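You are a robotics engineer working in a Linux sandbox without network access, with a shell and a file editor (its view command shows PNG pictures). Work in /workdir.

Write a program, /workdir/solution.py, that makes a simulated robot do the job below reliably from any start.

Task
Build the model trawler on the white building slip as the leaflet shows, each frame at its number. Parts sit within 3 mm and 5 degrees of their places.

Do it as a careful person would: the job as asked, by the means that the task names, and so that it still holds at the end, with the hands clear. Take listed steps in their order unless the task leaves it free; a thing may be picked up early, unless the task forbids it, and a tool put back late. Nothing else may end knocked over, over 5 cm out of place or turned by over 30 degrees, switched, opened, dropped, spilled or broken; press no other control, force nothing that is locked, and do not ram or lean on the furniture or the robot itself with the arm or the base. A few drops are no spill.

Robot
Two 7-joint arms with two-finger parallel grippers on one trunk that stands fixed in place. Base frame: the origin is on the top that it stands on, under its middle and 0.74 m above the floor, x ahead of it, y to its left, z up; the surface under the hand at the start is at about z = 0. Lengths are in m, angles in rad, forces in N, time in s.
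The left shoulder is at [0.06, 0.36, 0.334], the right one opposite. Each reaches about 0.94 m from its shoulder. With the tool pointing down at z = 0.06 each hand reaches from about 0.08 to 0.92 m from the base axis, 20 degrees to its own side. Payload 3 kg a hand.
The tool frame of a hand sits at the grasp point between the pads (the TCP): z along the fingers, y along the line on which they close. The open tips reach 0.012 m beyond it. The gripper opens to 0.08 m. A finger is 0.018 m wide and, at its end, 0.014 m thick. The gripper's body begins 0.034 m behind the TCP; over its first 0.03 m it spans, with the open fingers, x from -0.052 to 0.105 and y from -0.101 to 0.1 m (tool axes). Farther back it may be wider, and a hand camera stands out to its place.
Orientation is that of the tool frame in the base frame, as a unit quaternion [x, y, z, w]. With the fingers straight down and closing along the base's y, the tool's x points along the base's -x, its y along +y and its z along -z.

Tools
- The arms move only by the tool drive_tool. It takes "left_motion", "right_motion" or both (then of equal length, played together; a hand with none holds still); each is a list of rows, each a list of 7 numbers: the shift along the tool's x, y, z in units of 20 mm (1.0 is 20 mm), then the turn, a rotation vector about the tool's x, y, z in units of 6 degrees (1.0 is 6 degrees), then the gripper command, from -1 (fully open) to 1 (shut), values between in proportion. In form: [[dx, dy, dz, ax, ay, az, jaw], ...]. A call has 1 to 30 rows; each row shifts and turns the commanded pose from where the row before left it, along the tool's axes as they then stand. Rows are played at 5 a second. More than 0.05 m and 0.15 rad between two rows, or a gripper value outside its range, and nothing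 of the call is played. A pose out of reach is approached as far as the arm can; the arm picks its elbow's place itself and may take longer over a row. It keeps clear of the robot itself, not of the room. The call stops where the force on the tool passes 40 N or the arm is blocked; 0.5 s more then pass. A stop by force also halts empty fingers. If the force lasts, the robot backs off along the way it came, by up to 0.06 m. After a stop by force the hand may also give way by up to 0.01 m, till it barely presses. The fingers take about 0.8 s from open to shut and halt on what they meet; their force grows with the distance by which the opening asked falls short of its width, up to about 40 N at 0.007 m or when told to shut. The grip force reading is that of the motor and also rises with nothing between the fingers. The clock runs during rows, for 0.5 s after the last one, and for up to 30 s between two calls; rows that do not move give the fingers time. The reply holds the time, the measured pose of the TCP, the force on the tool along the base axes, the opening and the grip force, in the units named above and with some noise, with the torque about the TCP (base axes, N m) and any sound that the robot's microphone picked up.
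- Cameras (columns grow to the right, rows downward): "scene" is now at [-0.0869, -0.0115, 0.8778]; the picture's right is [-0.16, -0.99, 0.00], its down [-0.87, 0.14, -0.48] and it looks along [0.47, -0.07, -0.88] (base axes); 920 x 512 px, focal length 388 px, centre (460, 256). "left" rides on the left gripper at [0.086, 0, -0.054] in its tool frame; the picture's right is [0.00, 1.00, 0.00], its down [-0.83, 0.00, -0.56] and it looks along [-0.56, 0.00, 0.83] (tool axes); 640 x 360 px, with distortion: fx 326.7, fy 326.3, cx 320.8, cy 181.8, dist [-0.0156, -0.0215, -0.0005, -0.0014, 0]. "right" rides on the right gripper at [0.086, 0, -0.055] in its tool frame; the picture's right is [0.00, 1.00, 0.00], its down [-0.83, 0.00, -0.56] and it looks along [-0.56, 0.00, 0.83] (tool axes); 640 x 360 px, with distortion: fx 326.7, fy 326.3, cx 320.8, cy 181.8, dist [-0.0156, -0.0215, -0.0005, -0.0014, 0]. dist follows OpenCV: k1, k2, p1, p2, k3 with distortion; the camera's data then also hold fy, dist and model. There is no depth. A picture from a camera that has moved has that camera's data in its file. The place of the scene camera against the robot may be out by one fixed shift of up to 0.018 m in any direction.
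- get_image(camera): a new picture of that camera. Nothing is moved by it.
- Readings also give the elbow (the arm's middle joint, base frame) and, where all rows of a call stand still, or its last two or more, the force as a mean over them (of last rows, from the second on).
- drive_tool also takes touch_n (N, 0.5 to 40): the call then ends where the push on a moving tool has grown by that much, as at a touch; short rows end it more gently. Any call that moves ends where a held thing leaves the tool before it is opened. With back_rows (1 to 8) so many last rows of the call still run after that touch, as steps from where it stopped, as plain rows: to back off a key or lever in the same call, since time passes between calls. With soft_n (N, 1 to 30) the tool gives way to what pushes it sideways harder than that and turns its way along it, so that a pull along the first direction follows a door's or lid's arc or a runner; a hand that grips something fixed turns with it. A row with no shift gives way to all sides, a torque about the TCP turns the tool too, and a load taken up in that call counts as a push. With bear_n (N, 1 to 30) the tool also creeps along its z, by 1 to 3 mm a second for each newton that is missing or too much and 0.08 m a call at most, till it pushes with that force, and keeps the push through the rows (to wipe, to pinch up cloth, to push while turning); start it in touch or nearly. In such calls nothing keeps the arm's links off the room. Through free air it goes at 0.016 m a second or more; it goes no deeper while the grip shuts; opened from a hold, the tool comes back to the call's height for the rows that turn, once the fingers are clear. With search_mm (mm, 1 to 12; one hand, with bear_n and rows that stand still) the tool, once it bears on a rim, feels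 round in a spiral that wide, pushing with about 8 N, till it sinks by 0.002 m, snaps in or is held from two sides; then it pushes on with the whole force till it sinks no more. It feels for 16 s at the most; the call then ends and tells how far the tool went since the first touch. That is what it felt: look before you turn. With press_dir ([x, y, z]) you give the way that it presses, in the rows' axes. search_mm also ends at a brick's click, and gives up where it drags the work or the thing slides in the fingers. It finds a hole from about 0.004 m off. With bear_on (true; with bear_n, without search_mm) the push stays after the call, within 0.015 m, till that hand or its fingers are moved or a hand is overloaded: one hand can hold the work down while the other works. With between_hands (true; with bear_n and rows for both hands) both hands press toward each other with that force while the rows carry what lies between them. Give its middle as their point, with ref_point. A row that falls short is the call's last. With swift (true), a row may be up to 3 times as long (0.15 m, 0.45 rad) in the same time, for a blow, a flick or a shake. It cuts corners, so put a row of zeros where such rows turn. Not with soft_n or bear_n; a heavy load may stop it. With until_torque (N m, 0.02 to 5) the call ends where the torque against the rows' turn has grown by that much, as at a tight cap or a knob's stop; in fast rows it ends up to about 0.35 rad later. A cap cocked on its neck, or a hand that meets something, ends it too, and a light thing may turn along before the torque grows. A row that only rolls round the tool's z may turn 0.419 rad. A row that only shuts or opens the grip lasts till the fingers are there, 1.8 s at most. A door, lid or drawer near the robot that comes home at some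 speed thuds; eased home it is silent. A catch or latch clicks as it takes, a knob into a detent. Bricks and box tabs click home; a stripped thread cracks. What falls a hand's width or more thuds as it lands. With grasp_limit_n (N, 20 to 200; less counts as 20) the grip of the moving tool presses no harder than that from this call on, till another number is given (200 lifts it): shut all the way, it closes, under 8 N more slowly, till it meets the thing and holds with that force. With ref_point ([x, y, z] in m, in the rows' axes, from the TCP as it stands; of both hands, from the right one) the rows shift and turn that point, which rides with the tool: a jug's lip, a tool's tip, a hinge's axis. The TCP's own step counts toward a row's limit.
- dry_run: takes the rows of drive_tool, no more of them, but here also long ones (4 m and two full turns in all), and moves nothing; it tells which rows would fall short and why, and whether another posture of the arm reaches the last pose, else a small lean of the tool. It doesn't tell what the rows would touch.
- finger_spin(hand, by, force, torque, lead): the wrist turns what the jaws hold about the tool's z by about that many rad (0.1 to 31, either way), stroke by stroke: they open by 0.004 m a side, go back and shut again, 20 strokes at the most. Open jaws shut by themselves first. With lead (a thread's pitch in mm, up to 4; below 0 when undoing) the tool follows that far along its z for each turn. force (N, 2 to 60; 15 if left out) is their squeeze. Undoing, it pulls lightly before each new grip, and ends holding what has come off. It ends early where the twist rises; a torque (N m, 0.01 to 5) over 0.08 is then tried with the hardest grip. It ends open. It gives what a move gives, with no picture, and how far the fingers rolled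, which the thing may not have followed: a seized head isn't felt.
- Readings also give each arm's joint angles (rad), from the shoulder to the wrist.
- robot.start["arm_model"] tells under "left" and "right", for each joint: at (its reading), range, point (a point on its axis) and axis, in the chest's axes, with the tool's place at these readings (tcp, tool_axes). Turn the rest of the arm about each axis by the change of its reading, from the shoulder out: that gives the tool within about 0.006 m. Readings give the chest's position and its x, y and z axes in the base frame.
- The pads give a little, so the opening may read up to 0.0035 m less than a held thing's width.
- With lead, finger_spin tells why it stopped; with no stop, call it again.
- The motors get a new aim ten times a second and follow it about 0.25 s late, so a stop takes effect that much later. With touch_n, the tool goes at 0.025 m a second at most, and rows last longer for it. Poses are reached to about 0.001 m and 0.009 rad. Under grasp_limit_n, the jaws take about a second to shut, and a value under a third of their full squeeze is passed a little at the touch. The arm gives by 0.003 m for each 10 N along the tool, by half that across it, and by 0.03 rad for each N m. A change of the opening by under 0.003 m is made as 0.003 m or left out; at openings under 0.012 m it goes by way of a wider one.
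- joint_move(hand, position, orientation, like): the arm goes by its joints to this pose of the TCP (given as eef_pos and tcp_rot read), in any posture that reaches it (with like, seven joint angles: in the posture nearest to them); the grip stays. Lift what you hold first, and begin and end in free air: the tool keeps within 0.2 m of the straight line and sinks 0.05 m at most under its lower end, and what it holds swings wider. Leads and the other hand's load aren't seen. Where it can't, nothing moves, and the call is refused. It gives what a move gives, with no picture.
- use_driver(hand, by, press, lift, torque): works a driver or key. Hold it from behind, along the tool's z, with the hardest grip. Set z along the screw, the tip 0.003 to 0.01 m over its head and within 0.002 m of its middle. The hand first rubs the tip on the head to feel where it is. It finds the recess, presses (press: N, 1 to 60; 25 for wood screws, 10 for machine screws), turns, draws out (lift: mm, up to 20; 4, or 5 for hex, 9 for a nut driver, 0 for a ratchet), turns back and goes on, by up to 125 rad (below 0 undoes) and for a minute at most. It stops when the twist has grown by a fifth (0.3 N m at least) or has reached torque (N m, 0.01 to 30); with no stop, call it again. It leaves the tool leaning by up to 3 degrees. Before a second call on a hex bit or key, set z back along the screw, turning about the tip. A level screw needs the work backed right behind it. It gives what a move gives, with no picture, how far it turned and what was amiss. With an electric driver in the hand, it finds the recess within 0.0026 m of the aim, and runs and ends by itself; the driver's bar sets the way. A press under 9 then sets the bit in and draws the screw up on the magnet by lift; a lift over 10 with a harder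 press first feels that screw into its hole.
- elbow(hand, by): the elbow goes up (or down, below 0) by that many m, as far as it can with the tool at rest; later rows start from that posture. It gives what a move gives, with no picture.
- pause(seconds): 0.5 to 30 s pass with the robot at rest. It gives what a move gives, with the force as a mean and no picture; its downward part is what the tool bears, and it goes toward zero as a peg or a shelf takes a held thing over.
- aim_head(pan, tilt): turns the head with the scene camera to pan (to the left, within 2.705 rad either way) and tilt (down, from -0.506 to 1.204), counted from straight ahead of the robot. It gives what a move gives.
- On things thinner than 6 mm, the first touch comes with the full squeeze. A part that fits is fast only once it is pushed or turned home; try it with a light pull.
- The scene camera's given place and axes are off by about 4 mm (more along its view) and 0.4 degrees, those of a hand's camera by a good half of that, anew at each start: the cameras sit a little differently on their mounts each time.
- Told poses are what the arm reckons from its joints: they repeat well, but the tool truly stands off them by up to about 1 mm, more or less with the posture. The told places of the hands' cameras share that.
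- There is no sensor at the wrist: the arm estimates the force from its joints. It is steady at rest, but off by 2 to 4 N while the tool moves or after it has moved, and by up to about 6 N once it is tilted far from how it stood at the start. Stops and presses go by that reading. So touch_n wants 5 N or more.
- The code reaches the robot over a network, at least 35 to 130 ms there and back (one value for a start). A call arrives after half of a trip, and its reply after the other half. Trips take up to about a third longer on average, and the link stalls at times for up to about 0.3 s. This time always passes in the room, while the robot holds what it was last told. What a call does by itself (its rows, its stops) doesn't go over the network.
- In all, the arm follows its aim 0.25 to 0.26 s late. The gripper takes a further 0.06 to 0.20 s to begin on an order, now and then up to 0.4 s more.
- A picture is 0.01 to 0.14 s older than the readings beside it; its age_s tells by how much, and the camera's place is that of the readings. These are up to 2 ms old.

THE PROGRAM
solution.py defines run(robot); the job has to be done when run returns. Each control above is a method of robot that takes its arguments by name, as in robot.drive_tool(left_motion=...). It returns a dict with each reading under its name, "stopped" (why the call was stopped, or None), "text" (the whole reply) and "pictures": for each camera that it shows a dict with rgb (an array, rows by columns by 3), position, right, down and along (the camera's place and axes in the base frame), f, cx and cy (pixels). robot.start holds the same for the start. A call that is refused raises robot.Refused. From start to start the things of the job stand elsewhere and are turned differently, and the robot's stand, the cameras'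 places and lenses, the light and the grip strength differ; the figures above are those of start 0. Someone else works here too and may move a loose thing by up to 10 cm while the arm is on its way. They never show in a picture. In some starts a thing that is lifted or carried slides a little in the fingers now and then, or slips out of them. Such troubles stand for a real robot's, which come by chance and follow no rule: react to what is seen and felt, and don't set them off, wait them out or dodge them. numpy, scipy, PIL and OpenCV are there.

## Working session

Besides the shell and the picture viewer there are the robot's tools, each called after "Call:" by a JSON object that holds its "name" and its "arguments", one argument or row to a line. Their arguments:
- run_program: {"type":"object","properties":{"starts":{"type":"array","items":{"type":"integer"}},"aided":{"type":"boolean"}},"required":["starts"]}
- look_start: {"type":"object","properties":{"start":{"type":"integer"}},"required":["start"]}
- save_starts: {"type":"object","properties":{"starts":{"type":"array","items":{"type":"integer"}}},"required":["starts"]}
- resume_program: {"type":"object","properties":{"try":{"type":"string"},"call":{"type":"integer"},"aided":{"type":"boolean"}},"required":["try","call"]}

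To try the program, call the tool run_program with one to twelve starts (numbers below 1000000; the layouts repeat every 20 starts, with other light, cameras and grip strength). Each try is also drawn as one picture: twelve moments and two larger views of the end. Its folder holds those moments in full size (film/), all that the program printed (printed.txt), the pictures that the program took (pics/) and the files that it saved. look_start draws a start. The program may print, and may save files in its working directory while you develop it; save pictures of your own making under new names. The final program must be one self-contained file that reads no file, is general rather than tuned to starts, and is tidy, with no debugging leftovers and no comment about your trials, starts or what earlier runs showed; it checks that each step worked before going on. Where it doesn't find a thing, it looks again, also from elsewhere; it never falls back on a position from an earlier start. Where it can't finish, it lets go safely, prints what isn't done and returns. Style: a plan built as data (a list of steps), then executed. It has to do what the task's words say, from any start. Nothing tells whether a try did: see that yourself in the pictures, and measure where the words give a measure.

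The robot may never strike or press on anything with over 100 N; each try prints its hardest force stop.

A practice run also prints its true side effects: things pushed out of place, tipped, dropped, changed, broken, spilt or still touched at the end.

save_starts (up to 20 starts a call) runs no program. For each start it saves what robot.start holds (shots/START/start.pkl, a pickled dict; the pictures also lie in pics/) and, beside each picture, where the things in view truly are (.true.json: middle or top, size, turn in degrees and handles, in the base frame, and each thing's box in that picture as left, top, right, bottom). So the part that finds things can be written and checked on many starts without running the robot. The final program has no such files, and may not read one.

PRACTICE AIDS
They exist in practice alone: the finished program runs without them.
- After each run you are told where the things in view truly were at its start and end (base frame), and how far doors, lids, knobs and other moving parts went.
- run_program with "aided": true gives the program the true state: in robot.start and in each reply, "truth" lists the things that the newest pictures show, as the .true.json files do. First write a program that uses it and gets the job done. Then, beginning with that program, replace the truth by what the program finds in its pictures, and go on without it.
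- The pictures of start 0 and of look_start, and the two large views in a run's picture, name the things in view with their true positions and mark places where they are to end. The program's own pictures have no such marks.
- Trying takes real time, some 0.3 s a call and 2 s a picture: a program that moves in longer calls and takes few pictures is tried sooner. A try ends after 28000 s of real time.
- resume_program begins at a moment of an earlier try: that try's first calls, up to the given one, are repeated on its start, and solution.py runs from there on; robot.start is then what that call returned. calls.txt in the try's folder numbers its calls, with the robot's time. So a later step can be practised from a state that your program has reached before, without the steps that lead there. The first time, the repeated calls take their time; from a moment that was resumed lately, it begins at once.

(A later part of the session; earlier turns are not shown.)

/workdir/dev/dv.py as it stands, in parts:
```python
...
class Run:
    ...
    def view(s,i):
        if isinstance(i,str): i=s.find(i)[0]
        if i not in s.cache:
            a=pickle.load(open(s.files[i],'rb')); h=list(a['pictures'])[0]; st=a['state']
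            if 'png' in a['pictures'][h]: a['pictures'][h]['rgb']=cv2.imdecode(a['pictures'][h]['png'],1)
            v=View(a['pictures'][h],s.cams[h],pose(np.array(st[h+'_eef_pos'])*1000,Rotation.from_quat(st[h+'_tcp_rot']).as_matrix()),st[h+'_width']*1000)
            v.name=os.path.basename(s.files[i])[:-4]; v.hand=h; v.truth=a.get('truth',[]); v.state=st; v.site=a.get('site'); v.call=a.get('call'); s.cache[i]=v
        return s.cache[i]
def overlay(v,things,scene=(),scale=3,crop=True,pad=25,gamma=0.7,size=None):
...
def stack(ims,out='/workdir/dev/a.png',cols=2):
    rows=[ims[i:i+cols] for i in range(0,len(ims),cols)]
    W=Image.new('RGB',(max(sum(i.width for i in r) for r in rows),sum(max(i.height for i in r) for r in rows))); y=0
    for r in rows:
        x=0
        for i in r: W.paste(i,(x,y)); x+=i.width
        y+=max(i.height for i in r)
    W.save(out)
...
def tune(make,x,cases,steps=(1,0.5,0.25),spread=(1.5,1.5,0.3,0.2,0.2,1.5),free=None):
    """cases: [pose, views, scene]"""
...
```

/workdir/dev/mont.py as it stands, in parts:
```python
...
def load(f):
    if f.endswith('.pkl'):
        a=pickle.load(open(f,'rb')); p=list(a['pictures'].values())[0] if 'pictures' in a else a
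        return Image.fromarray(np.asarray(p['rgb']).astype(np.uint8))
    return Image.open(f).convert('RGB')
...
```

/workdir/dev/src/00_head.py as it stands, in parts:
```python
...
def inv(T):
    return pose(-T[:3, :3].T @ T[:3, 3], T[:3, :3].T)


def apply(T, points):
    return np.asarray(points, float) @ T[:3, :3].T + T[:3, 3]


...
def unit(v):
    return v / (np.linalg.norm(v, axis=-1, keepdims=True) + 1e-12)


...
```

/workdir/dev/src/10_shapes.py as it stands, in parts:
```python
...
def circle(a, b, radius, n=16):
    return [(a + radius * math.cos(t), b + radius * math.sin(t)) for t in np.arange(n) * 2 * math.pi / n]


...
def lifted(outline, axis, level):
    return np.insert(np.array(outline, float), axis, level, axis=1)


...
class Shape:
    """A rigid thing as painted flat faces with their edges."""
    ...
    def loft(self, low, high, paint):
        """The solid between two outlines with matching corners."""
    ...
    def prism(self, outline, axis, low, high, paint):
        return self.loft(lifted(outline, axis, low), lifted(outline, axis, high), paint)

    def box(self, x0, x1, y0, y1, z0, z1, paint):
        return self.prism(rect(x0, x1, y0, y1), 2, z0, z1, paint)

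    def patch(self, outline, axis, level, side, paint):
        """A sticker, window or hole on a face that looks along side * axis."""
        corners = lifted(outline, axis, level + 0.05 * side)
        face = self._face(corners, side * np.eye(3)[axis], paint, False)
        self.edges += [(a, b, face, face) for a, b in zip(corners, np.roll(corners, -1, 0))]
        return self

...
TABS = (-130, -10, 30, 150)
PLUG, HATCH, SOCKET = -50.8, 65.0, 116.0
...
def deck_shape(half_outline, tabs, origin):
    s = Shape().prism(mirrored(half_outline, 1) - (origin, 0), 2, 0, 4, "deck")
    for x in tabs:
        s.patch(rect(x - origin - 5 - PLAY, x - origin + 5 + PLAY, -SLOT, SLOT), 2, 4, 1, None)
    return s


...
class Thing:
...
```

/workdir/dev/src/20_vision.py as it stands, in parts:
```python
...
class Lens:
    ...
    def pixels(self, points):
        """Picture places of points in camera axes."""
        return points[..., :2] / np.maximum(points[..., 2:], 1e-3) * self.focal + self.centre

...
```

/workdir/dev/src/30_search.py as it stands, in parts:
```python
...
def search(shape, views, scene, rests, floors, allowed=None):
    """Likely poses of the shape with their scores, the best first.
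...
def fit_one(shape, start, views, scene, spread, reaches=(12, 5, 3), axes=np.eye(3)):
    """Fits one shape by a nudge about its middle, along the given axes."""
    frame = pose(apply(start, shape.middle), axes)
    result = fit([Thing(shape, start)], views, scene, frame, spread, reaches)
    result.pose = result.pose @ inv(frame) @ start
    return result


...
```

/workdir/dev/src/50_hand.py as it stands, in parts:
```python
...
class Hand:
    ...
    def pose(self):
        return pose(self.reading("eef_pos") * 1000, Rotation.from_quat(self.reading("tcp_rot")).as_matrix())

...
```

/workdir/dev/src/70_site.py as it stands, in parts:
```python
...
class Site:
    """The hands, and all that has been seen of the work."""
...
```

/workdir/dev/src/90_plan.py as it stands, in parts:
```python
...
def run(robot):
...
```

```bash
cd /workdir/runs; sed -n '1,200p' 011_start1/log.txt | grep -v "  j " | cut -c1-190 | sed -n '1,92p'
```

```text
#0 t0 === STEP survey the table
#4 t6 SNAP 0 left find_slip 
#4 t6 IDENT slip 0.4s s0.82 m0.87 n700 [357.3   2.1  26. ] yaw -90.3 tilt 0.1
#4 t6 IDENT board 0.5s s0.71 m0.73 n302 [358.3  31.7  10. ] yaw 89.7 tilt 0.0 | s0.22 m0.78 n352 [281.1 -76.6  10. ] yaw -107.7 tilt 0.0 | s0.20 m0.78 n367 [298.9  99.8  10. ] yaw 72.9 tilt 
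#4 t6 IDENT leaflet 0.3s s0.67 m0.66 n176 [544.8  -7.9   1.6] yaw -0.3 tilt 28.1 | s0.64 m0.66 n157 [544.8  -7.7   1.6] yaw -0.4 tilt 28.1 | s0.65 m0.66 n156 [544.9  -7.7   1.6] yaw -0.5 til
#6 t8 SNAP 1 left calibrate 
#8 t11 SNAP 2 left calibrate 
#10 t13 SNAP 3 left calibrate 
#12 t15 SNAP 4 left calibrate 
#12 t15 CAL [-1.94  0.21  0.04] [357.1  -0.   25.9] yaw -90.3 tilt 0.1 0.9084168076515198
#14 t18 SNAP 5 left survey 
#16 t21 SNAP 6 left survey 
#19 t28 SNAP 7 right calibrate 
#21 t31 SNAP 8 right calibrate 
#23 t33 SNAP 9 right calibrate 
#25 t35 SNAP 10 right calibrate 
#25 t35 CAL [ 1.78 -1.94 -6.  ] [357.1  -0.   25.8] yaw -89.9 tilt 0.1 0.9267446994781494
#27 t38 SNAP 11 right survey 
#29 t41 SNAP 12 right survey 
#29 t41 IDENT board 2.9s s0.92 m0.70 n2345 [357.2  -9.8  10.1] yaw -90.1 tilt 0.1 | s0.91 m0.70 n2320 [357.2  -9.8  10.1] yaw 89.9 tilt 0.1 | s0.47 m0.68 n2310 [338.6  -9.8  10.1] yaw -90.1 
#29 t41 IDENT leaflet 1.2s s0.63 m0.72 n774 [543.7  -9.7   1.4] yaw -0.0 tilt 28.0 | s0.62 m0.73 n768 [543.8 -10.1   1.6] yaw -0.2 tilt 28.1 | s0.66 m0.72 n810 [543.8 -10.1   1.6] yaw -0.3 t
#29 t41 IDENT keel 3.1s s0.78 m0.93 n1333 [268.8   0.3  70. ] yaw -90.1 tilt 0.1 | s0.73 m0.92 n1332 [268.8 -19.8  70.1] yaw 89.9 tilt 0.1 | s0.10 m0.27 n885 [487.8  86.   12. ] yaw 156.4 ti
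#29 t41 IDENT port stringer 1.9s s0.75 m0.80 n467 [ 216.8 -145.    20. ] yaw -89.9 tilt 0.1 | s0.74 m0.84 n465 [ 216.8 -145.    20. ] yaw 90.1 tilt 0.1 | s0.69 m0.85 n420 [216.4 125.3  19.9]
#29 t41 IDENT starboard stringer 1.9s s0.69 m0.85 n418 [216.4 125.2  19.9] yaw -89.9 tilt 0.0 | s0.69 m0.86 n420 [216.4 125.4  19.9] yaw 90.1 tilt 0.0 | s0.69 m0.86 n419 [216.4 125.5  19.9] 
#29 t41 IDENT fore deck 3.1s s0.65 m0.76 n1112 [475.  -80.   10.1] yaw -90.0 tilt 0.0 | s0.64 m0.76 n1114 [474.9 -80.   10.1] yaw -90.1 tilt 0.0 | s0.64 m0.76 n1114 [474.9 -80.   10.1] yaw -
#29 t41 IDENT aft deck 4.4s s0.70 m0.81 n1666 [475.7  73.4  10. ] yaw -90.6 tilt 0.0 | s0.70 m0.81 n1683 [475.8  73.2  10. ] yaw -90.7 tilt 0.0 | s0.69 m0.81 n1674 [475.7  73.4  10. ] yaw -9
#29 t41 IDENT frame 4 2.2s s0.80 m0.90 n407 [ 416.8 -279.9   60.1] yaw 180.0 tilt 0.0 | s0.81 m0.90 n404 [ 416.7 -279.9   60.1] yaw 0.0 tilt 0.0 | s0.81 m0.90 n403 [ 416.7 -279.9   60.1] yaw
#29 t41 IDENT frame 3 1.9s s0.63 m0.82 n385 [477.5 259.1  60.1] yaw 179.5 tilt 0.0 | s0.63 m0.82 n386 [477.5 259.1  60.1] yaw 179.6 tilt 0.1 | s0.60 m0.82 n394 [477.5 259.1  60.1] yaw -0.4 t
#29 t41 IDENT frame 5 1.8s s0.54 m0.64 n373 [296.6 260.2  60. ] yaw -0.4 tilt 0.0 | s0.54 m0.64 n375 [296.7 260.3  60. ] yaw -0.4 tilt 0.0 | s0.53 m0.64 n367 [296.7 260.3  60. ] yaw 179.6 ti
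#29 t41 IDENT frame 2 2.1s s0.72 m0.83 n326 [ 296.8 -279.7   60.2] yaw -179.6 tilt 0.0 | s0.72 m0.82 n325 [ 296.8 -280.    60.2] yaw 0.4 tilt 0.0 | s0.73 m0.82 n327 [ 296.8 -280.    60.2] ya
#29 t41 IDENT mast 2.1s s0.51 m0.77 n208 [ 486.1 -325.4   72. ] yaw 92.4 tilt 0.1 | s0.57 m0.74 n206 [ 486.1 -324.8   71.1] yaw -104.0 tilt 1.7 | s0.48 m0.76 n206 [ 486.1 -325.3   72.1] yaw 
#29 t41 IDENT frame 6 2.1s s0.74 m0.82 n320 [ 356.7 -279.8   60.2] yaw 0.3 tilt 0.0 | s0.76 m0.82 n319 [ 356.7 -279.9   60.1] yaw 0.2 tilt 0.0 | s0.74 m0.82 n325 [ 356.7 -280.    60.1] yaw -
#29 t41 IDENT frame 1 1.5s s0.45 m0.69 n304 [356.9 259.9  60.1] yaw 179.7 tilt 0.0 | s0.45 m0.69 n307 [356.9 259.9  60.1] yaw -0.3 tilt 0.0 | s0.45 m0.68 n309 [356.9 259.9  60.1] yaw -0.4 ti
#29 t41 IDENT wheelhouse 2.1s s0.59 m0.51 n337 [ 502.3 -276.6   27.1] yaw -130.7 tilt 0.0 | s0.51 m0.33 n327 [ 503.  -276.1   27.6] yaw -39.0 tilt 4.2 | s0.50 m0.35 n313 [ 503.4 -276.1   26.
#29 t41 IDENT frame 7 1.2s s0.52 m0.46 n239 [417.2 259.5  60. ] yaw -1.1 tilt 0.0 | s0.52 m0.46 n239 [417.2 259.5  60. ] yaw 178.8 tilt 0.0
#29 t41 === STEP seat the keel
#29 t41 PLAN keel [268.8   0.3  70. ] yaw -90.1 tilt 0.1 right cost 0.00 at [  8.   0. -12.] x [ 1. -0.  0.] z [ 0.  0. -1.] twin 1.0 open 30.0 20.0
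#31 t75   grip (np.float64(30.0),) 30.1 0.1 F [ 0.2  0.1 -0.4]
#32 t75 SNAP 13 right take  TRUE keel d[ 2.2 -0.8  0.5] yaw -90.0 tilt 0
#32 t75   FIT keel s0.86 m0.96 n191 d [ 0.04 -0.94  0.2   0.06 -0.03  0.1 ] +- [0.08 0.22 0.21 0.24 0.17 0.06] [266.8 -18.2  43.7] yaw 0.1 tilt 0.1
#33 t78   dT r [268.8  -8.7  58.2] err [0.1 0.7 0.3] [-0.3 -0.1 -0.2] F [ 1.1  1.6 -0.1] w30.1 
#34 t79   grip (0,) 4.1 23.3 F [ 0.1  3.3 -0.9]
#35 t81   d r [268.8  -8.7  92.5] err [-0.3 -0.6 -0.6] [ 0.1  0.  -0. ] F [ 0.9  1.6 -2. ] w4.1 
#37 t82 SNAP 14 right seat  TRUE keel d[ 2.   0.8 -0.3] yaw -90.0 tilt 0
#37 t82   FIT keel s0.89 m0.97 n232 d [ 0.29  0.34 -0.4   0.06 -0.14 -0.04] +- [0.13 0.09 0.16 0.17 0.28 0.06] [356.7  -8.6 104.6] yaw -90.0 tilt 0.2
#37 t82 CHECK_HOLD True
#37 t82   FIT slip s0.98 m0.90 n357 d [ 0.25 -0.41 -0.26  0.    0.    0.07] +- [0.18 0.07 0.19 0.05 0.09 0.07] [356.7  -0.3  25.6] yaw -90.0 tilt 0.1
#38 t83   d r [356.7  -8.3  86. ] err [ 0.2 -0.1 -0.1] [-0.  0.  0.] F [ 1.  -0.3  1.1] w4.1 
#39 t85   dT r [356.7  -8.3  72.5] err [0.1 0.  2.1] [-0.  0.  0.] F [0.2 1.6 0.3] w4.1 ght hand): the force on the tool changed by as muc
#39 t85 INSERT True
#40 t86   d r [356.7  -8.3  74.3] err [-0.   0.   0.3] [-0.  0.  0.] F [0.  1.6 0.7] w4.1 
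#41 t87   grip (np.float64(20.0),) 20.1 0.1 F [0.  1.5 0.6]
#42 t89   d r [356.7  -8.3 125.4] err [ 0.5 -0.5 -0.2] [-0.  0.  0.] F [ 0.2  1.6 -2.3] w20.1 
#43 t89 SNAP 15 right install  TRUE keel d[4.3 0.8 0.9] yaw -90.0 tilt 3
#43 t89   FIT keel s0.84 m0.99 n270 d [-0.19  0.07  0.19 -2.22  0.    0.14] +- [0.25 0.49 0.24 0.47 0.1  0.06] [357.2   0.2  26.1] yaw -90.0 tilt 2.3
#43 t89   FIT keel s0.83 m0.99 n279 d [-0.18 -0.16  0.37  0.07  0.33  0.07] +- [0.22 0.32 0.39 0.33 0.5  0.07] [356.3 -17.5  60. ] yaw 0.1 tilt 0.3
#43 t89 IS_SEATED True
#43 t89 === STEP seat the frame 1
#43 t89 PLAN frame 1 [356.9 259.9  60.1] yaw 179.7 tilt 0.0 right cost 1.55 at [  0. -17.  -5.] x [-0.  1.  0.] z [ 0.  0. -1.] twin -1.0 open 30.0 20.0
#45 t93   grip (np.float64(30.0),) 29.9 0.3 F [ 0.2  0.3 -2.2]
#46 t93 SNAP 16 right take  TRUE frame 1 d[-1.9  0.1 -0.1] yaw 0.0 tilt 0 TRUE keel d[2.5 0.4 0.4] yaw -90.0 tilt 3
#46 t93   FIT frame 1 s0.83 m0.90 n156 d [-0.1  -0.25  0.14  0.14  0.    0.34] +- [0.09 0.24 0.27 0.26 0.26 0.15] [358.8 259.6  42.2] yaw 0.3 tilt 0.1
#47 t96   dT r [356.8 276.6  55.2] err [-0.1  0.4 -0.2] [-0.2  0.1  0.1] F [ 1.  -0.6 -0.4] w29.9 
#48 t97   grip (0,) 3.7 23.3 F [ 1.  -0.7 -0.4]
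#49 t99   d r [356.8 276.6 100.9] err [ 0.1 -0.3 -0.8] [-0.2  0.1  0.1] F [ 0.2  0.7 -1.8] w3.7 
#51 t102 SNAP 17 right seat  TRUE frame 1 d[0.6 2.5 0.4] yaw -90.0 tilt 2 TRUE keel d[2.5 0.4 0.4] yaw -90.0 tilt 3
#51 t102   FIT frame 1 s0.80 m0.96 n166 d [ 0.58  0.79 -0.97  0.09  0.58 -0.04] +- [0.41 0.08 0.27 0.27 0.33 0.11] [375.8 110.4 144.7] yaw -179.7 tilt 3.0
#51 t102 CHECK_HOLD False
#51 t102   FIT keel s0.79 m0.99 n323 d [-0.52  0.05  0.22 -0.4  -0.03  0.14] +- [0.15 0.43 0.21 0.47 0.09 0.09] [357.2   0.5  26.1] yaw -90.0 tilt 2.7
#52 t103   d r [378.8 110.5 118. ] err [-0.1  0.4 -0.4] [-0.3 -0.1 -0.3] F [ 1.2  2.1 -0.2] w3.7 
#53 t106   dT r [377.  110.5  78.5] err [ 0.8 -0.8 25. ] [-0.1 -0.1 -0. ] F [ 0.8 -0.3 -0.8] w3.7 ght hand): the force on the tool changed by as muc
#54 t124   dS r [376.6 110.3  79. ] err [0. 0. 0.] [0. 0. 0.] F [2.4 0.4 2.8] w3.7 
#54 t124 INSERT True
#55 t126   d r [374.6 110.5  81.2] err [-0.2 -0.4 -1.2] [ 0.1 -0.   0.3] F [2.8 2.7 2.7] w3.7 
#56 t128   grip (np.float64(20.0),) 19.7 0.1 F [ 1.7  1.5 -1.2]
#57 t129   d r [374.6 110.5 126. ] err [-0.4 -2.1 -3.2] [-0.2 -0.   0.3] F [ 0.1  0.6 -3. ] w19.7 
#58 t129 SNAP 18 right install  TRUE frame 1 d[-0.1 -2.5 -0.2] yaw -90.0 tilt 0 TRUE keel d[1.8 0.  0.4] yaw -90.0 tilt 0
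#58 t129   FIT hull s0.86 m0.96 n501 d [-0.37 -0.13  0.18  0.31 -0.    0.11] +- [0.11 0.34 0.18 0.36 0.09 0.08] [357.    0.3  26. ] yaw -90.0 tilt 0.3
#58 t129   FIT frame 1 s0.88 m0.94 n150 d [-0.24 -0.    0.3  -0.14  0.1   0.23] +- [0.71 0.2  0.78 0.64 0.67 0.14] [356.6 112.3  68.4] yaw 0.2 tilt 0.2
#58 t129 IS_SEATED True
#58 t129 === STEP seat the frame 2
#58 t129 PLAN frame 2 [ 296.8 -279.7   60.2] yaw -179.6 tilt 0.0 left cost 1.87 at [ 0. 14. -5.] x [ 0.   -0.98 -0.21] z [ 0.    0.21 -0.98] twin -1.0 open 30.0 20.0
#63 t141   grip (np.float64(30.0),) 30.6 0.0 F [ 1.  -1.5  2.5]
#64 t141 SNAP 19 left take  TRUE frame 2 d[-1.8 -0.3 -0.2] yaw 0.0 tilt 0 TRUE keel d[2.2 0.2 0.5] yaw -90.0 tilt 0
#64 t141   FIT frame 2 s0.93 m0.93 n207 d [ 0.24  0.46  0.1  -0.08 -0.13 -0.65] +- [0.07 0.26 0.23 0.21 0.2  0.09] [ 299.  -279.3   38.3] yaw -0.7 tilt 0.2
#65 t144   dT l [ 296.9 -293.2   55.3] err [-0.  -0.2  0.3] [ 0.1  0.1 -0.2] F [ 0.1 -0.1  2.7] w30.6 
#66 t145   grip (0,) 3.7 22.8 F [ 0.1 -0.1  3. ]
#67 t147   d l [ 296.9 -293.2  109.5] err [0.1 0.  0. ] [ 0.1  0.1 -0.2] F [-0.2 -1.8  1.1] w3.7 
#70 t152 SNAP 20 left seat  TRUE frame 2 d[ 0.1  1.3 -0.8] yaw -90.0 tilt 1 TRUE keel d[2.2 0.2 0.5] yaw -90.0 tilt 0
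#70 t152   FIT frame 2 s0.75 m0.66 n189 d [ 0.47  0.1  -0.52 -0.42  0.37  0.13] +- [0.24 0.09 0.18 0.2  0.16 0.1 ] [343.2  70.5 146.4] yaw -0.0 tilt 11.2
#70 t152 CHECK_HOLD True
#70 t152   FIT hull s0.81 m0.91 n619 d [-0.09 -0.05  0.43 -0.22 -0.01 -0.05] +- [0.09 0.35 0.16 0.38 0.08 0.08] [357.1   0.1  26.3] yaw -90.2 tilt 0.1
```

```bash
cd /workdir/dev; cat > lg.py <<'E'
"""compact digest of a run's log: lg.py run [from-step-substring] [to]"""
import sys,re
L=open(f'/workdir/runs/{sys.argv[1]}/log.txt').read().split('\n'); why=''; out=[]
sq=lambda s:re.sub(r'\s+',' ',s).replace('[ ','[').replace(' ]',']')
def r1(s): return '['+' '.join(f'{float(x):.1f}' for x in s.split())+']'
for l in L:
    l=sq(l); m=re.match(r'#(\d+) t(\d+) (.*)',l)
    if not m: continue
    c,t,x=m.groups()
    if x.startswith('=== STEP'): out.append(f'\n#{c} {x[9:].replace("seat the ","")}:')
    elif x.startswith('SNAP'): why=x.split()[3]; n=x.split()[1]
    elif x.startswith('PLAN'):
        m=re.search(r'(left|right) cost (\S+)',x); out.append(m.group(1)[0]+m.group(2) if m else 'NOPLAN')
    elif x.startswith('FIT'):
        m=re.match(r'FIT (.*) s(\S+) m(\S+) n(\d+) d \[(.*?)\]',x); bad=float(m.group(2))<0.55 or float(m.group(3))<0.5
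        if why in('seat',) or bad: out.append(f"{why[:2]}{n}({m.group(2)[1:]},{m.group(3)[1:]}){r1(m.group(5))}"+('?' if bad else ''))
    elif re.match('d[TS] ',x) and (why!='take' or 'force' in x):
        m=re.search(r'err \[(.*?)\]',x); out.append(x[1]+(m.group(1).split()[2] if x[1]=='T' else ''))
    elif x.startswith('!!'): out.append(x.replace('TROUBLE',''))
    elif x.endswith('False'): out.append(x.split()[0]+'=no')
print(' '.join(out))
E
for r in 1 5 13 16; do echo "== $r"; python3 lg.py 011_start$r; done
```

```text
== 1

#0 survey the table: 
#29 keel: r0.00 se14(.89,.97)[0.3 0.3 -0.4 0.1 -0.1 -0.0] se14(.98,.90)[0.2 -0.4 -0.3 0.0 0.0 0.1] T2.1 
#43 frame 1: r1.55 se17(.80,.96)[0.6 0.8 -1.0 0.1 0.6 -0.0] CHECK_HOLD=no se17(.79,.99)[-0.5 0.1 0.2 -0.4 -0.0 0.1] T25. S 
#58 frame 2: l1.87 se20(.75,.66)[0.5 0.1 -0.5 -0.4 0.4 0.1] se20(.81,.91)[-0.1 -0.1 0.4 -0.2 -0.0 -0.1] T25.5 S 
#77 frame 3: l0.85 se23(.81,.95)[1.3 -0.3 -1.0 0.0 0.5 0.2] CHECK_HOLD=no se23(.82,.90)[-0.5 0.1 0.4 0.1 0.0 -0.1] T1.9 
#98 frame 4: r1.28 se26(.92,.97)[1.2 0.5 -1.2 0.0 0.5 -0.1] CHECK_HOLD=no se26(.78,.93)[-0.8 -0.1 0.3 0.3 -0.0 0.2] T25. S 
#115 frame 5: r1.31 se29(.90,.93)[0.6 0.6 -0.9 0.1 0.2 0.0] se29(.72,.93)[0.1 -0.3 0.3 0.1 -0.0 0.1] T25.7 S 
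#132 frame 6: l2.15 se32(.92,.98)[0.8 0.2 -0.9 0.0 0.6 0.2] CHECK_HOLD=no se32(.65,.85)[-0.7 -0.4 0.2 -0.6 0.0 -0.2] T25.8 S 
#150 frame 7: l0.86 se35(.74,.92)[1.5 0.4 -1.5 -0.1 0.7 0.2] CHECK_HOLD=no se35(.68,.87)[-1.4 -0.1 0.3 0.1 -0.0 -0.1] T25.3 S 
#166 port stringer: l1.13 se38(.85,.94)[0.6 0.0 1.4 -0.0 1.8 0.2] CHECK_HOLD=no se38(.79,.94)[-0.5 -0.2 0.3 -0.2 -0.0 -0.1] T0.6 
#183 starboard stringer: r0.40 se41(.88,.92)[-0.0 0.2 0.5 -0.0 0.1 0.0] se41(.61,.87)[0.1 -0.7 0.1 -0.4 -0.0 0.0] T1.1 
#200 aft deck: r0.53 se44(.70,.82)[0.0 0.2 -0.1 -0.0 -0.1 0.1] se44(.77,.56)[-0.1 0.1 0.1 0.8 0.0 0.0] T1.5 
#215 fore deck: r1.61 se47(.62,.88)[-0.1 0.3 0.9 -0.0 -1.0 -0.1] CHECK_HOLD=no se47(.64,.70)[0.4 0.0 -0.2 0.5 0.0 0.1] T1.4 
#231 wheelhouse: r1.03 se50(.68,.75)[-0.5 0.2 -0.0 -0.0 -1.1 0.0] se50(.65,.86)[0.2 -0.3 -0.0 -0.2 0.0 0.1] T1.7 
#245 mast: r0.50 se53(.57,.88)[0.2 0.4 -0.4 -0.2 -0.6 -0.0] se53(.61,.89)[-0.4 -0.8 -0.2 -0.5 0.0 0.0] T16.8 T16.8 T16.8 T16.9 T16.8 T16.8 T16.6 INSERT=no se54(.65,.88)[-0.8 0.2 -0.7 0.0 -3.0 0.0] CHECK_HOLD=no se54(.62,.89)[-0.3 -0.6 -0.2 0.7 0.0 0.0] T16.6 T16.5 T16.3 T0.5 in55(.49,.47)[-0.9 -0.4 -0.1 2.7 -0.0 0.0]? in55(.13,.05)[-1.1 -0.5 0.2 0.8 -0.7 0.1]? IS_SEATED=no in57(.13,.06)[0.0 2.0 -0.2 0.9 0.5 0.1]? IS_SEATED=no !! the mast does not sit in its place NOPLAN !! the mast cannot be gripped as it lies NOPLAN !! the mast cannot be gripped as it lies NOPLAN !! the mast cannot be gripped as it lies
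== 5

#0 survey the table: 
#29 keel: r0.40 se14(.86,.94)[-0.0 -0.1 -0.4 0.1 -0.7 0.1] CHECK_HOLD=no se14(.97,.87)[0.0 0.3 -0.1 -0.0 0.0 -0.1] T2. 
#45 frame 1: r2.82 se17(.74,.91)[1.1 -0.3 -1.1 -0.0 0.5 -0.0] CHECK_HOLD=no se17(.81,.98)[0.3 0.0 0.3 0.4 0.0 -0.0] T25.6 S 
#60 frame 2: l1.31 se20(.75,.95)[2.1 -0.9 -1.0 -0.2 2.1 -0.0] CHECK_HOLD=no se20(.76,.93)[0.5 0.0 0.3 0.1 0.0 0.1] T1.4 
#78 frame 3: l0.85 se23(.79,.96)[0.8 -0.5 -1.4 -0.2 0.8 -0.1] CHECK_HOLD=no se23(.65,.91)[0.5 0.1 0.3 -0.3 0.0 0.1] T2. 
#93 frame 4: r1.25 se26(.86,.98)[0.9 0.0 -0.9 -0.1 0.1 0.1] se26(.69,.89)[0.2 -0.1 0.2 0.3 0.0 -0.1] T1.3 
#111 frame 5: r2.29 se29(.88,.95)[-0.1 0.3 -0.6 -0.0 0.1 0.1] se29(.74,.90)[-0.1 0.1 0.3 0.1 0.0 -0.1] T1.5 
#127 frame 6: r1.05 se32(.83,.97)[0.8 -0.1 -1.1 -0.0 -0.0 0.0] se32(.74,.87)[-0.2 0.1 0.3 0.0 0.0 -0.1] T1.3 
#143 frame 7: NOPLAN !! the frame 7 cannot be gripped as it lies NOPLAN !! the frame 7 cannot be gripped as it lies NOPLAN !! the frame 7 cannot be gripped as it lies l1.39 se55(.78,.80)[-0.7 -0.2 0.3 0.0 -2.0 0.1] CHECK_HOLD=no se55(.58,.82)[0.3 0.8 0.2 -2.5 -0.0 0.0] T51.6 S T49.6 S T25.2 T25. T24.9 T24.9 T24.9 INSERT=no se56(.80,.92)[2.2 -0.1 -3.2 -0.1 -5.1 -0.1] CHECK_HOLD=no se56(.61,.82)[-0.1 -0.0 0.2 5.0 -0.0 0.1] T48.8 S T24.7 S T5. T4.7 T4.8 T4.3 T0.7 
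#235 port stringer: l0.84 se59(.78,.89)[-0.6 -0.6 -0.6 0.1 1.4 -0.3] CHECK_HOLD=no se59(.75,.90)[0.8 0.7 0.3 1.0 0.1 -0.1] T1.1 
#252 starboard stringer: r3.15 !! joint_move was refused: it found no way there; nothing moved r2.75 !! joint_move was refused: it found no way there; nothing moved r2.75 !! joint_move was refused: it found no way there; nothing moved r2.75 !! joint_move was refused: it found no way there; nothing moved
== 13

#0 survey the table: 
#28 keel: l0.40 se14(.91,.97)[-0.3 0.2 -0.8 0.1 -0.6 -0.0] CHECK_HOLD=no se14(.90,.88)[0.5 0.0 -0.1 -0.0 -0.0 -0.0] T1.6 
#45 frame 1: l0.90 se17(.72,.96)[1.1 0.2 -1.2 0.1 0.9 0.0] CHECK_HOLD=no se17(.81,.99)[0.7 0.1 0.2 -0.1 0.0 -0.0] T1.5 
#61 frame 2: l2.47 se20(.72,.95)[0.3 -0.0 -1.2 0.0 0.4 0.0] CHECK_HOLD=no se20(.80,.91)[0.7 0.3 0.2 0.4 0.0 -0.0] T1.6 
#77 frame 3: l1.66 se23(.78,.96)[0.3 0.4 -0.1 0.0 0.3 -0.1] se23(.80,.90)[-0.1 0.4 0.0 0.1 -0.0 -0.0] T26.2 S 
#99 frame 4: r1.43 se26(.78,.98)[1.1 0.0 -2.4 -0.1 0.5 -0.1] CHECK_HOLD=no se26(.81,.92)[-0.4 -0.4 0.2 -0.1 -0.0 -0.1] T23.9 S 
#117 frame 5: r0.85 se29(.79,.90)[0.9 -0.1 -0.7 -0.7 0.5 0.0] CHECK_HOLD=no se29(.75,.92)[-0.6 -0.3 0.4 0.1 0.0 -0.1] T25.4 S 
#133 frame 6: r2.83 se32(.78,.93)[0.5 0.1 -1.3 0.0 0.4 -0.0] CHECK_HOLD=no se32(.73,.86)[-1.0 0.1 0.3 0.1 0.0 -0.0] T24.9 S 
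#149 frame 7: l1.44 !! the left hand has no clear way l1.44 !! the left hand has no clear way l1.44 !! the left hand has no clear way l1.44 !! the left hand has no clear way
== 16

#0 survey the table: 
#29 keel: r0.87 se14(.92,.97)[-0.0 -0.1 -0.7 0.0 -0.5 0.1] CHECK_HOLD=no se14(.94,.88)[-0.5 0.6 -0.4 -0.0 0.0 0.0] T6.9 S T6.5 S T6.3 T6.3 T6.1 T6.3 T6.2 INSERT=no se15(.90,.98)[-0.0 -0.0 -1.6 0.1 1.9 0.1] CHECK_HOLD=no se15(.91,.88)[-0.4 0.7 -0.3 -0.0 0.0 0.1] T5.9 S T5.5 S T5.5 T6. T5.5 T5.5 T5.3 INSERT=no se16(.87,.98)[0.2 -0.1 -1.9 0.0 2.3 0.0] CHECK_HOLD=no se16(.73,.87)[-0.4 0.3 -0.3 -0.0 0.0 -0.1] T5.4 S T4.8 S T4.2 T4.4 T4.1 T4.3 T4.9 INSERT=no !! the keel does not go into its seat
```

```bash
cd /workdir/dev; export OMP_NUM_THREADS=1; cat >> dv.py <<'E'
class _Rob:
    def __init__(s,n): s.start=pickle.load(open(f'/workdir/shots/{n%20}/start.pkl','rb'))
def restore(s,d):
    for t,T in zip((s.board,s.leaflet,s.slip),d['poses']): t.pose=T
    s.hull,s.surveyed=d['hull'],d['surveyed']; s.stands=[Thing(s.parts[i].stand,T) for i,T in d['stands']]
    for p,v in zip(s.parts,d['parts']): vars(p).update(v)
    for h,v in zip(s.hands,d['hands']):
        h.camera.offset,h.camera.casts,h.aim,h.asked,h.held,h.width=v['offset'],list(v['casts']),v['aim'],v['asked'],v['held'],v['width']; h.load=None if v['load'] is None else s.parts[v['load']]
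_SITE={}
def at(run,*ns):
    """site as it was at the last of the pictures, and their views"""
    n=int(run.split('start')[1])
    if n not in _SITE: _SITE[n]=Site(_Rob(n))
    s=_SITE[n]; r=Run(run); a=pickle.load(open(r.files[ns[-1]],'rb')); restore(s,a['site']); s.hands[0].rig.readings=a['state']
    r.cams={h.name:h.camera for h in s.hands}
    return s,[r.view(i) for i in ns]
def part(s,name): return next(p for p in s.parts if name in p.name)
def raw(v): 
    I=Image.fromarray(((v.rgb/255)**0.8*255).astype(np.uint8)).rotate(180); ImageDraw.Draw(I).text((2,2),v.name,fill=(255,255,0)); return I
E
grep -A12 "seat the mast" ../runs/011_start1/log.txt | cut -c1-200; grep -E "SNAP 5[45]" ../runs/011_start1/log.txt
python3 - <<'E'
from dv import *
ims=[]
for i in (53,54):
    s,(v,)=at('011_start1',i); ims+=[raw(v),overlay(v,[part(s,'mast'),part(s,'fore')],crop=(220,150,420,330),size=(640,360))]
stack(ims)
E
```

```text
#245 t455 === STEP seat the mast
#245 t455 PLAN mast [ 486.1 -325.4   72. ] yaw 92.4 tilt 0.1 right cost 0.50 at [0. 0. 8.] x [-1.  0.  0.] z [ 0.  0. -1.] twin 0.9 open 35.0 25.0
#246 t459   j r [ 486.1 -325.4  131.8] err [-0.2 -0.4  0.2] [ 0.   0.1 -0.2] F [ 0.   1.6 -1.3] w56.3 
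#247 t460   grip (np.float64(35.0),) 35.2 0.1 F [ 0.   1.5 -1.3]
#248 t460 SNAP 52 right take  TRUE mast d[ 0.9  0.2 -0.8] yaw -90.0 tilt 0 TRUE keel d[ 2.5 -0.5  0.6] yaw -90.0 tilt 0
#248 t460   FIT mast s0.70 m0.83 n125 d [ 0.45 -0.45  0.02  0.04 -0.12  0.02] +- [0.11 0.35 0.29 0.27 0.17 1.97] [ 486.5 -325.6   55.9] yaw 0.0 tilt 0.1
#249 t463   dT r [ 486.5 -325.8   80.1] err [ 0.4 -0.2 -0.8] [-0.   0.2 -0.2] F [1.6 0.5 0.4] w35.2 
#250 t465   grip (0,) 7.8 23.3 F [-0.6  0.6  0.2]
#251 t466   d r [ 486.5 -325.8  113.4] err [ 0.2 -0.3 -0.2] [ 0.2 -0.2 -0.2] F [ 0.3  0.7 -2. ] w7.8 
#252 t472   j r [ 355.4 -115.8  192.1] err [ 0.3  0.3 -0.1] [ 0.2 -0.   0.1] F [ 2.1 -0.2 -1.6] w7.8 
#253 t472 SNAP 53 right seat  TRUE mast d[ 0.9 -0.2 -0.6] yaw 118.0 tilt 1 TRUE keel d[ 2.5 -0.5  0.6] yaw -90.0 tilt 0
#253 t472   FIT mast s0.57 m0.88 n95 d [ 0.17  0.4  -0.4  -0.2  -0.63 -0.  ] +- [1.29 0.1  1.26 0.16 1.2  0.3 ] [ 356.  -115.2  192.4] yaw 120.0 tilt 1.1
#253 t472 CHECK_HOLD True
#270 t489 SNAP 54 right seat  TRUE mast d[ 1.3 -1.6 -0.2] yaw 116.0 tilt 3 TRUE keel d[1.7 0.2 0.9] yaw -90.0 tilt 1
#282 t503 SNAP 55 right install  TRUE mast d[ -92.5    6.  -120.4] yaw -43.0 tilt 90 TRUE keel d[1.5 0.3 0.8] yaw -90.0 tilt 3
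```

View /workdir/dev/a.png

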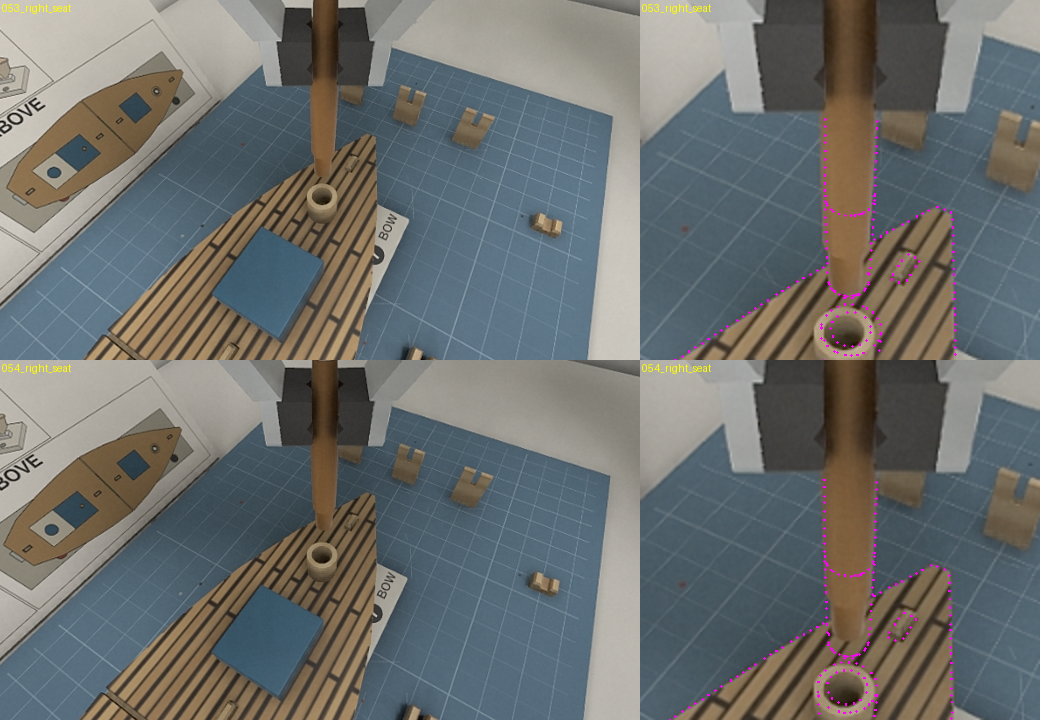

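```bash
cd /workdir/dev; export OMP_NUM_THREADS=1; tail -22 ../runs/011_start1/log.txt | grep -E "IDENT|SNAP" | cut -c1-170
python3 - <<'E'
from dv import *
ims=[]
s,vs=at('011_start1',58,59,60,61,62); m=part(s,'mast')
for v in vs[:4]:
    # rectified strip along the mast
    u,w=np.meshgrid(np.arange(-68,36,0.1),np.arange(-9,9,0.1)); ax=m.pose[:3,2]; side=unit(np.cross(ax,v.pose[:3,3]-m.pose[:3,3]))
    P=m.pose[:3,3]+u[...,None]*ax+w[...,None]*side; px=np.float32(v.pixels(apply(inv(v.pose),P)))
    I=Image.fromarray(((cv2.remap(v.rgb,px[...,0],px[...,1],cv2.INTER_CUBIC).clip(0,255)/255)**.7*255).astype(np.uint8)); d=ImageDraw.Draw(I)
    for k in range(0,95,5): d.line([(k+6)*10,0,(k+6)*10,8 if k%10 else 16],fill=(255,255,0))
    for k in (-5,-4,0,4,5): d.line([0,90+10*k,20,90+10*k],fill=(255,255,0))
    ims.append(I)
s,vs=at('011_start1',55,56,57); f=part(s,'fore'); row=[]
for v in vs:
    c=v.pixels(apply(inv(v.pose)@f.pose,[51,0,12])).astype(int); row.append(Image.fromarray(((v.rgb[c[1]-28:c[1]+28,c[0]-28:c[0]+28]/255)**.7*255).astype(np.uint8)).resize((340,340),Image.BICUBIC).rotate(180))
stack(row,cols=3); stack(ims+[Image.open('a.png')],cols=1)
E
```

```text
#294 t517 SNAP 60 right examine  TRUE mast d[ -87.1    5.  -120.3] yaw -43.0 tilt 90 TRUE keel d[2.8 0.2 0.9] yaw -90.0 tilt 3
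#297 t520 SNAP 61 right examine  TRUE mast d[ -87.1    5.  -120.3] yaw -43.0 tilt 90 TRUE keel d[2.8 0.2 0.9] yaw -90.0 tilt 3
#297 t520 IDENT mast 1.2s s0.65 m0.72 n215 [275.7 -98.1  14.6] yaw 137.2 tilt 90.0 | s0.64 m0.72 n217 [275.9 -97.9  14.5] yaw -42.8 tilt 90.0 | s0.62 m0.71 n216 [276.  -9
#299 t524 SNAP 62 right examine  TRUE mast d[-0.6 -1.1  0.4] yaw -43.0 tilt 90 TRUE keel d[2.8 0.2 0.9] yaw -90.0 tilt 3
#301 t526 SNAP 63 right examine  TRUE mast d[-0.6 -1.1  0.4] yaw -43.0 tilt 90 TRUE keel d[2.8 0.2 0.9] yaw -90.0 tilt 3
#301 t526 IDENT mast 1.1s s0.65 m0.76 n212 [275.9 -98.3  14.6] yaw 137.3 tilt 90.0 | s0.65 m0.76 n211 [275.8 -98.2  14.6] yaw 137.4 tilt 90.0 | s0.63 m0.75 n212 [276.  -9
#303 t529 SNAP 64 right examine  TRUE mast d[-0.7 -1.   0.4] yaw -43.0 tilt 90 TRUE keel d[2.8 0.2 0.9] yaw -90.0 tilt 3
#305 t531 SNAP 65 right examine  TRUE mast d[-0.7 -1.   0.4] yaw -43.0 tilt 90 TRUE keel d[2.8 0.2 0.9] yaw -90.0 tilt 3
#305 t531 IDENT mast 1.2s s0.66 m0.75 n214 [275.9 -98.4  14.7] yaw -43.2 tilt 90.0 | s0.65 m0.75 n214 [275.8 -98.5  14.7] yaw 136.8 tilt 90.0 | s0.69 m0.76 n207 [275.8 -9
```

View /workdir/dev/a.png

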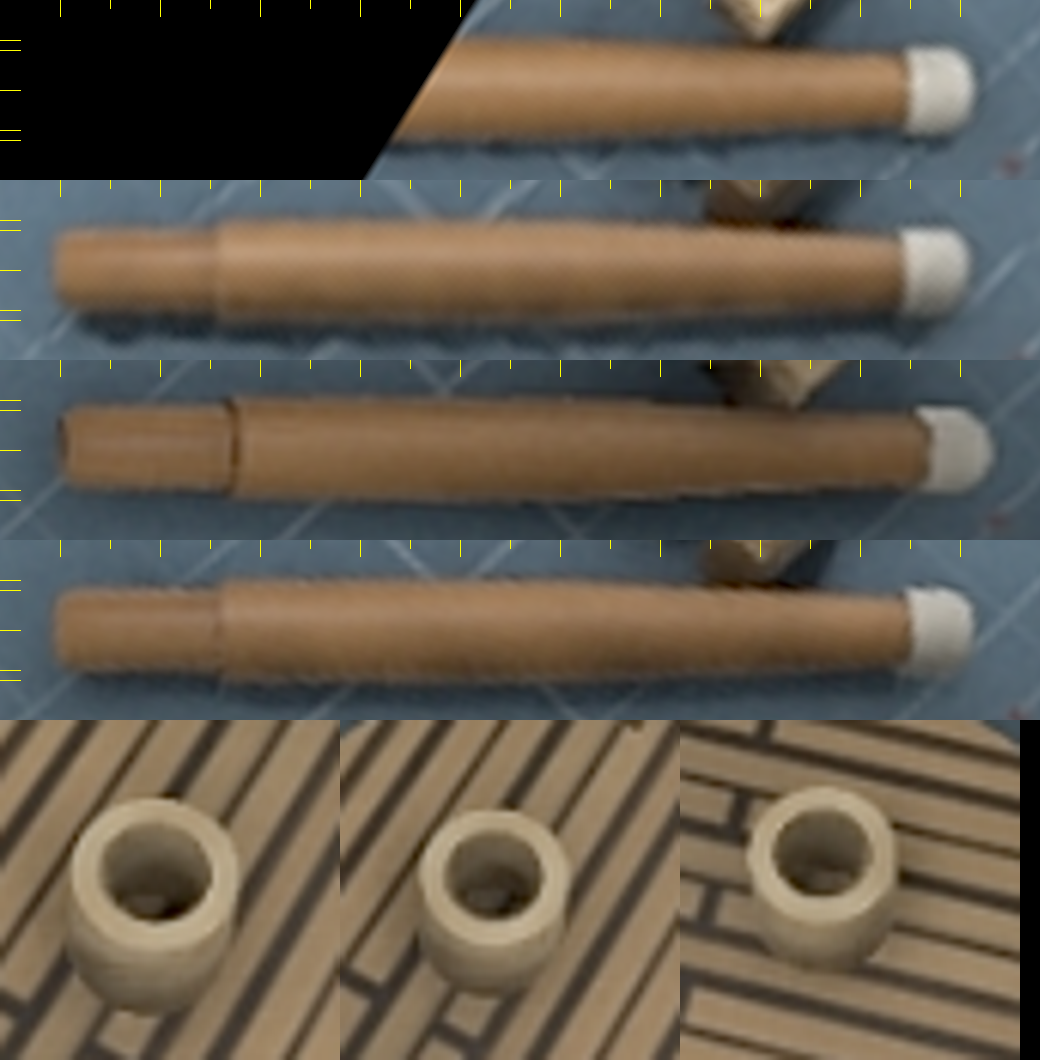

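```bash
cd /workdir/dev; export OMP_NUM_THREADS=1; python3 - <<'E'
from dv import *
def mk(sx,h,ro,ri,rb):
    s = deck_shape([(11, 54.8), (50, 50), (90, 41), (130, 26), (178, 3)], TABS[2:], HATCH)
    s.box(-19, 19, -18, 18, 4, 18.5, "navy")
    return s
def sock(sx,h,ro,ri,rb):
    s=Shape().loft(lifted(circle(sx-HATCH,0,rb),2,4),lifted(circle(sx-HATCH,0,ro),2,h),"wood")
    return s.patch(circle(sx - HATCH, 0, ri), 2, h, 1, None)
cases=[]
for i in (46,47,48,53,54,55,56,57):
    s,(v,)=at('011_start1',i); f=part(s,'fore'); d=mk(0,0,0,0,0)
    r=fit_one(d,f.pose,[v],[],(1,1,0.5,1,1,1)); print(i,r.support,r.change); cases.append([r.pose,[v],[Thing(d,r.pose)]])
for x0 in (dict(sx=116,h=20,ro=7.6,ri=5.4,rb=7.6),dict(sx=114.5,h=20,ro=7.6,ri=5.4,rb=7)):
    x=tune(sock,x0,cases,spread=None)
stack([overlay(c[1][0],[Thing(sock(**x),c[0])],c[2],pad=8,size=(300,300)) for c in cases],cols=4)
E
```

```text
46 0.6893830895423889 [-0.23 -0.61 -0.62  0.1  -0.3  -0.11]
47 0.7309054136276245 [-0.13 -0.61 -0.75  0.11  0.59 -0.02]
48 0.7651832699775696 [-0.61 -0.27 -0.52 -0.08 -0.38  0.09]
53 0.6668141484260559 [ 0.12  0.29 -0.33 -0.03  0.53  0.15]
54 0.6980388760566711 [-0.44 -0.27 -0.24 -0.15 -0.42  0.07]
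55 0.6666440963745117 [-2.39  0.49  0.06 -0.07 -0.51 -0.15]
56 0.8181511759757996 [ 0.03 -0.11 -0.32 -0.34 -0.19  0.1 ]
57 0.7389771342277527 [-0.12 -0.32 -0.29 -0.42  0.06  0.03]
0.425 {'sx': 116, 'h': 20, 'ro': 7.6, 'ri': 5.4, 'rb': 6.6}
0.445 {'sx': 115.5, 'h': 20, 'ro': 7.6, 'ri': 5.9, 'rb': 6.6}
0.447 {'sx': 115.5, 'h': 19.75, 'ro': 7.6, 'ri': 5.9, 'rb': 6.6}
0.462 {'sx': 115.5, 'h': 20, 'ro': 7.6, 'ri': 7.4, 'rb': 7}
0.465 {'sx': 115.5, 'h': 20, 'ro': 7.6, 'ri': 7.4, 'rb': 6.5}
0.492 {'sx': 115.5, 'h': 20, 'ro': 6.85, 'ri': 7.4, 'rb': 6.5}
```

View /workdir/dev/a.png

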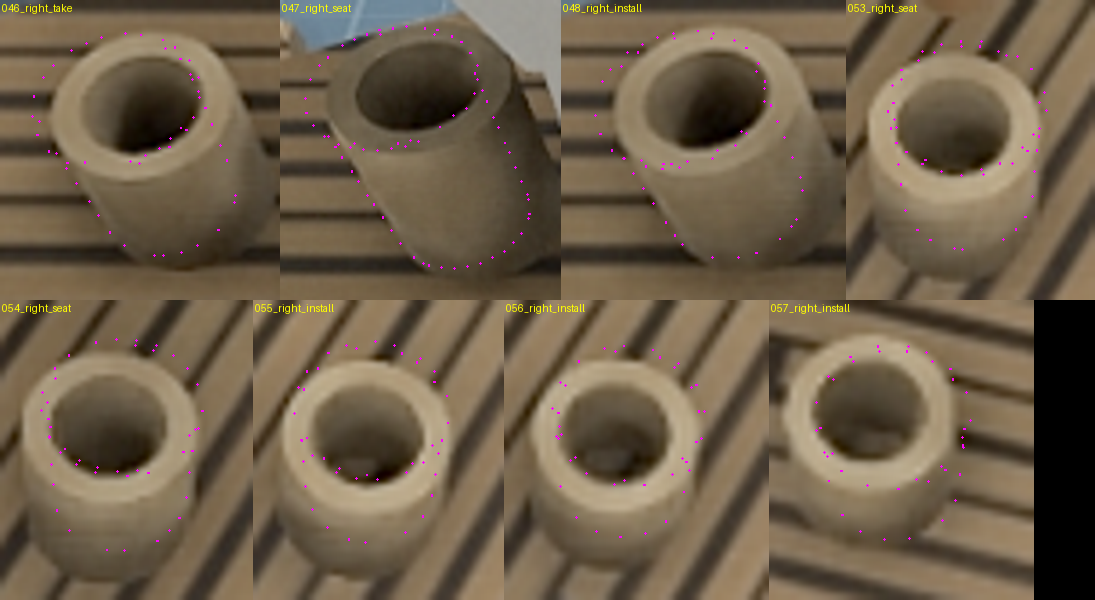

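```bash
cd /workdir/dev; export OMP_NUM_THREADS=1; python3 - <<'E'
from dv import *
def mk():
    s = deck_shape([(11, 54.8), (50, 50), (90, 41), (130, 26), (178, 3)], TABS[2:], HATCH)
    s.box(-19, 19, -18, 18, 4, 18.5, "navy")
    return s
def sock(sx,h,ro,ri):
    s=Shape().prism(circle(sx-HATCH,0,ro),2,4,h,"wood")
    return s.patch(circle(sx - HATCH, 0, ri), 2, h, 1, None)
cases=[]
for i in (46,47,48,53,54,55,56,57):
    s,(v,)=at('011_start1',i); f=part(s,'fore'); d=mk()
    r=fit_one(d,f.pose,[v],[],(1,1,0.5,1,1,1)); cases.append([r.pose,[v],[Thing(d,r.pose)]])
for x0 in (dict(sx=113,h=20,ro=7.6,ri=5.4),dict(sx=114,h=19,ro=7.6,ri=5.2)):
    x=tune(sock,x0,cases,spread=None,steps=(0.5,0.25,0.1))
stack([overlay(c[1][0],[Thing(sock(**x),c[0])],c[2],pad=8,size=(200,200)) for c in cases],cols=4)
E
```

```text
0.75 {'sx': 113, 'h': 20, 'ro': 8.1, 'ri': 5.4}
0.798 {'sx': 113.25, 'h': 20, 'ro': 8.1, 'ri': 5.4}
0.801 {'sx': 113.25, 'h': 19.9, 'ro': 8.1, 'ri': 5.300000000000001}
0.562 {'sx': 114, 'h': 19, 'ro': 8.6, 'ri': 5.2}
0.64 {'sx': 113.75, 'h': 19.5, 'ro': 8.1, 'ri': 5.2}
0.794 {'sx': 113.35000000000002, 'h': 19.900000000000006, 'ro': 8.1, 'ri': 5.3999999999999995}
```

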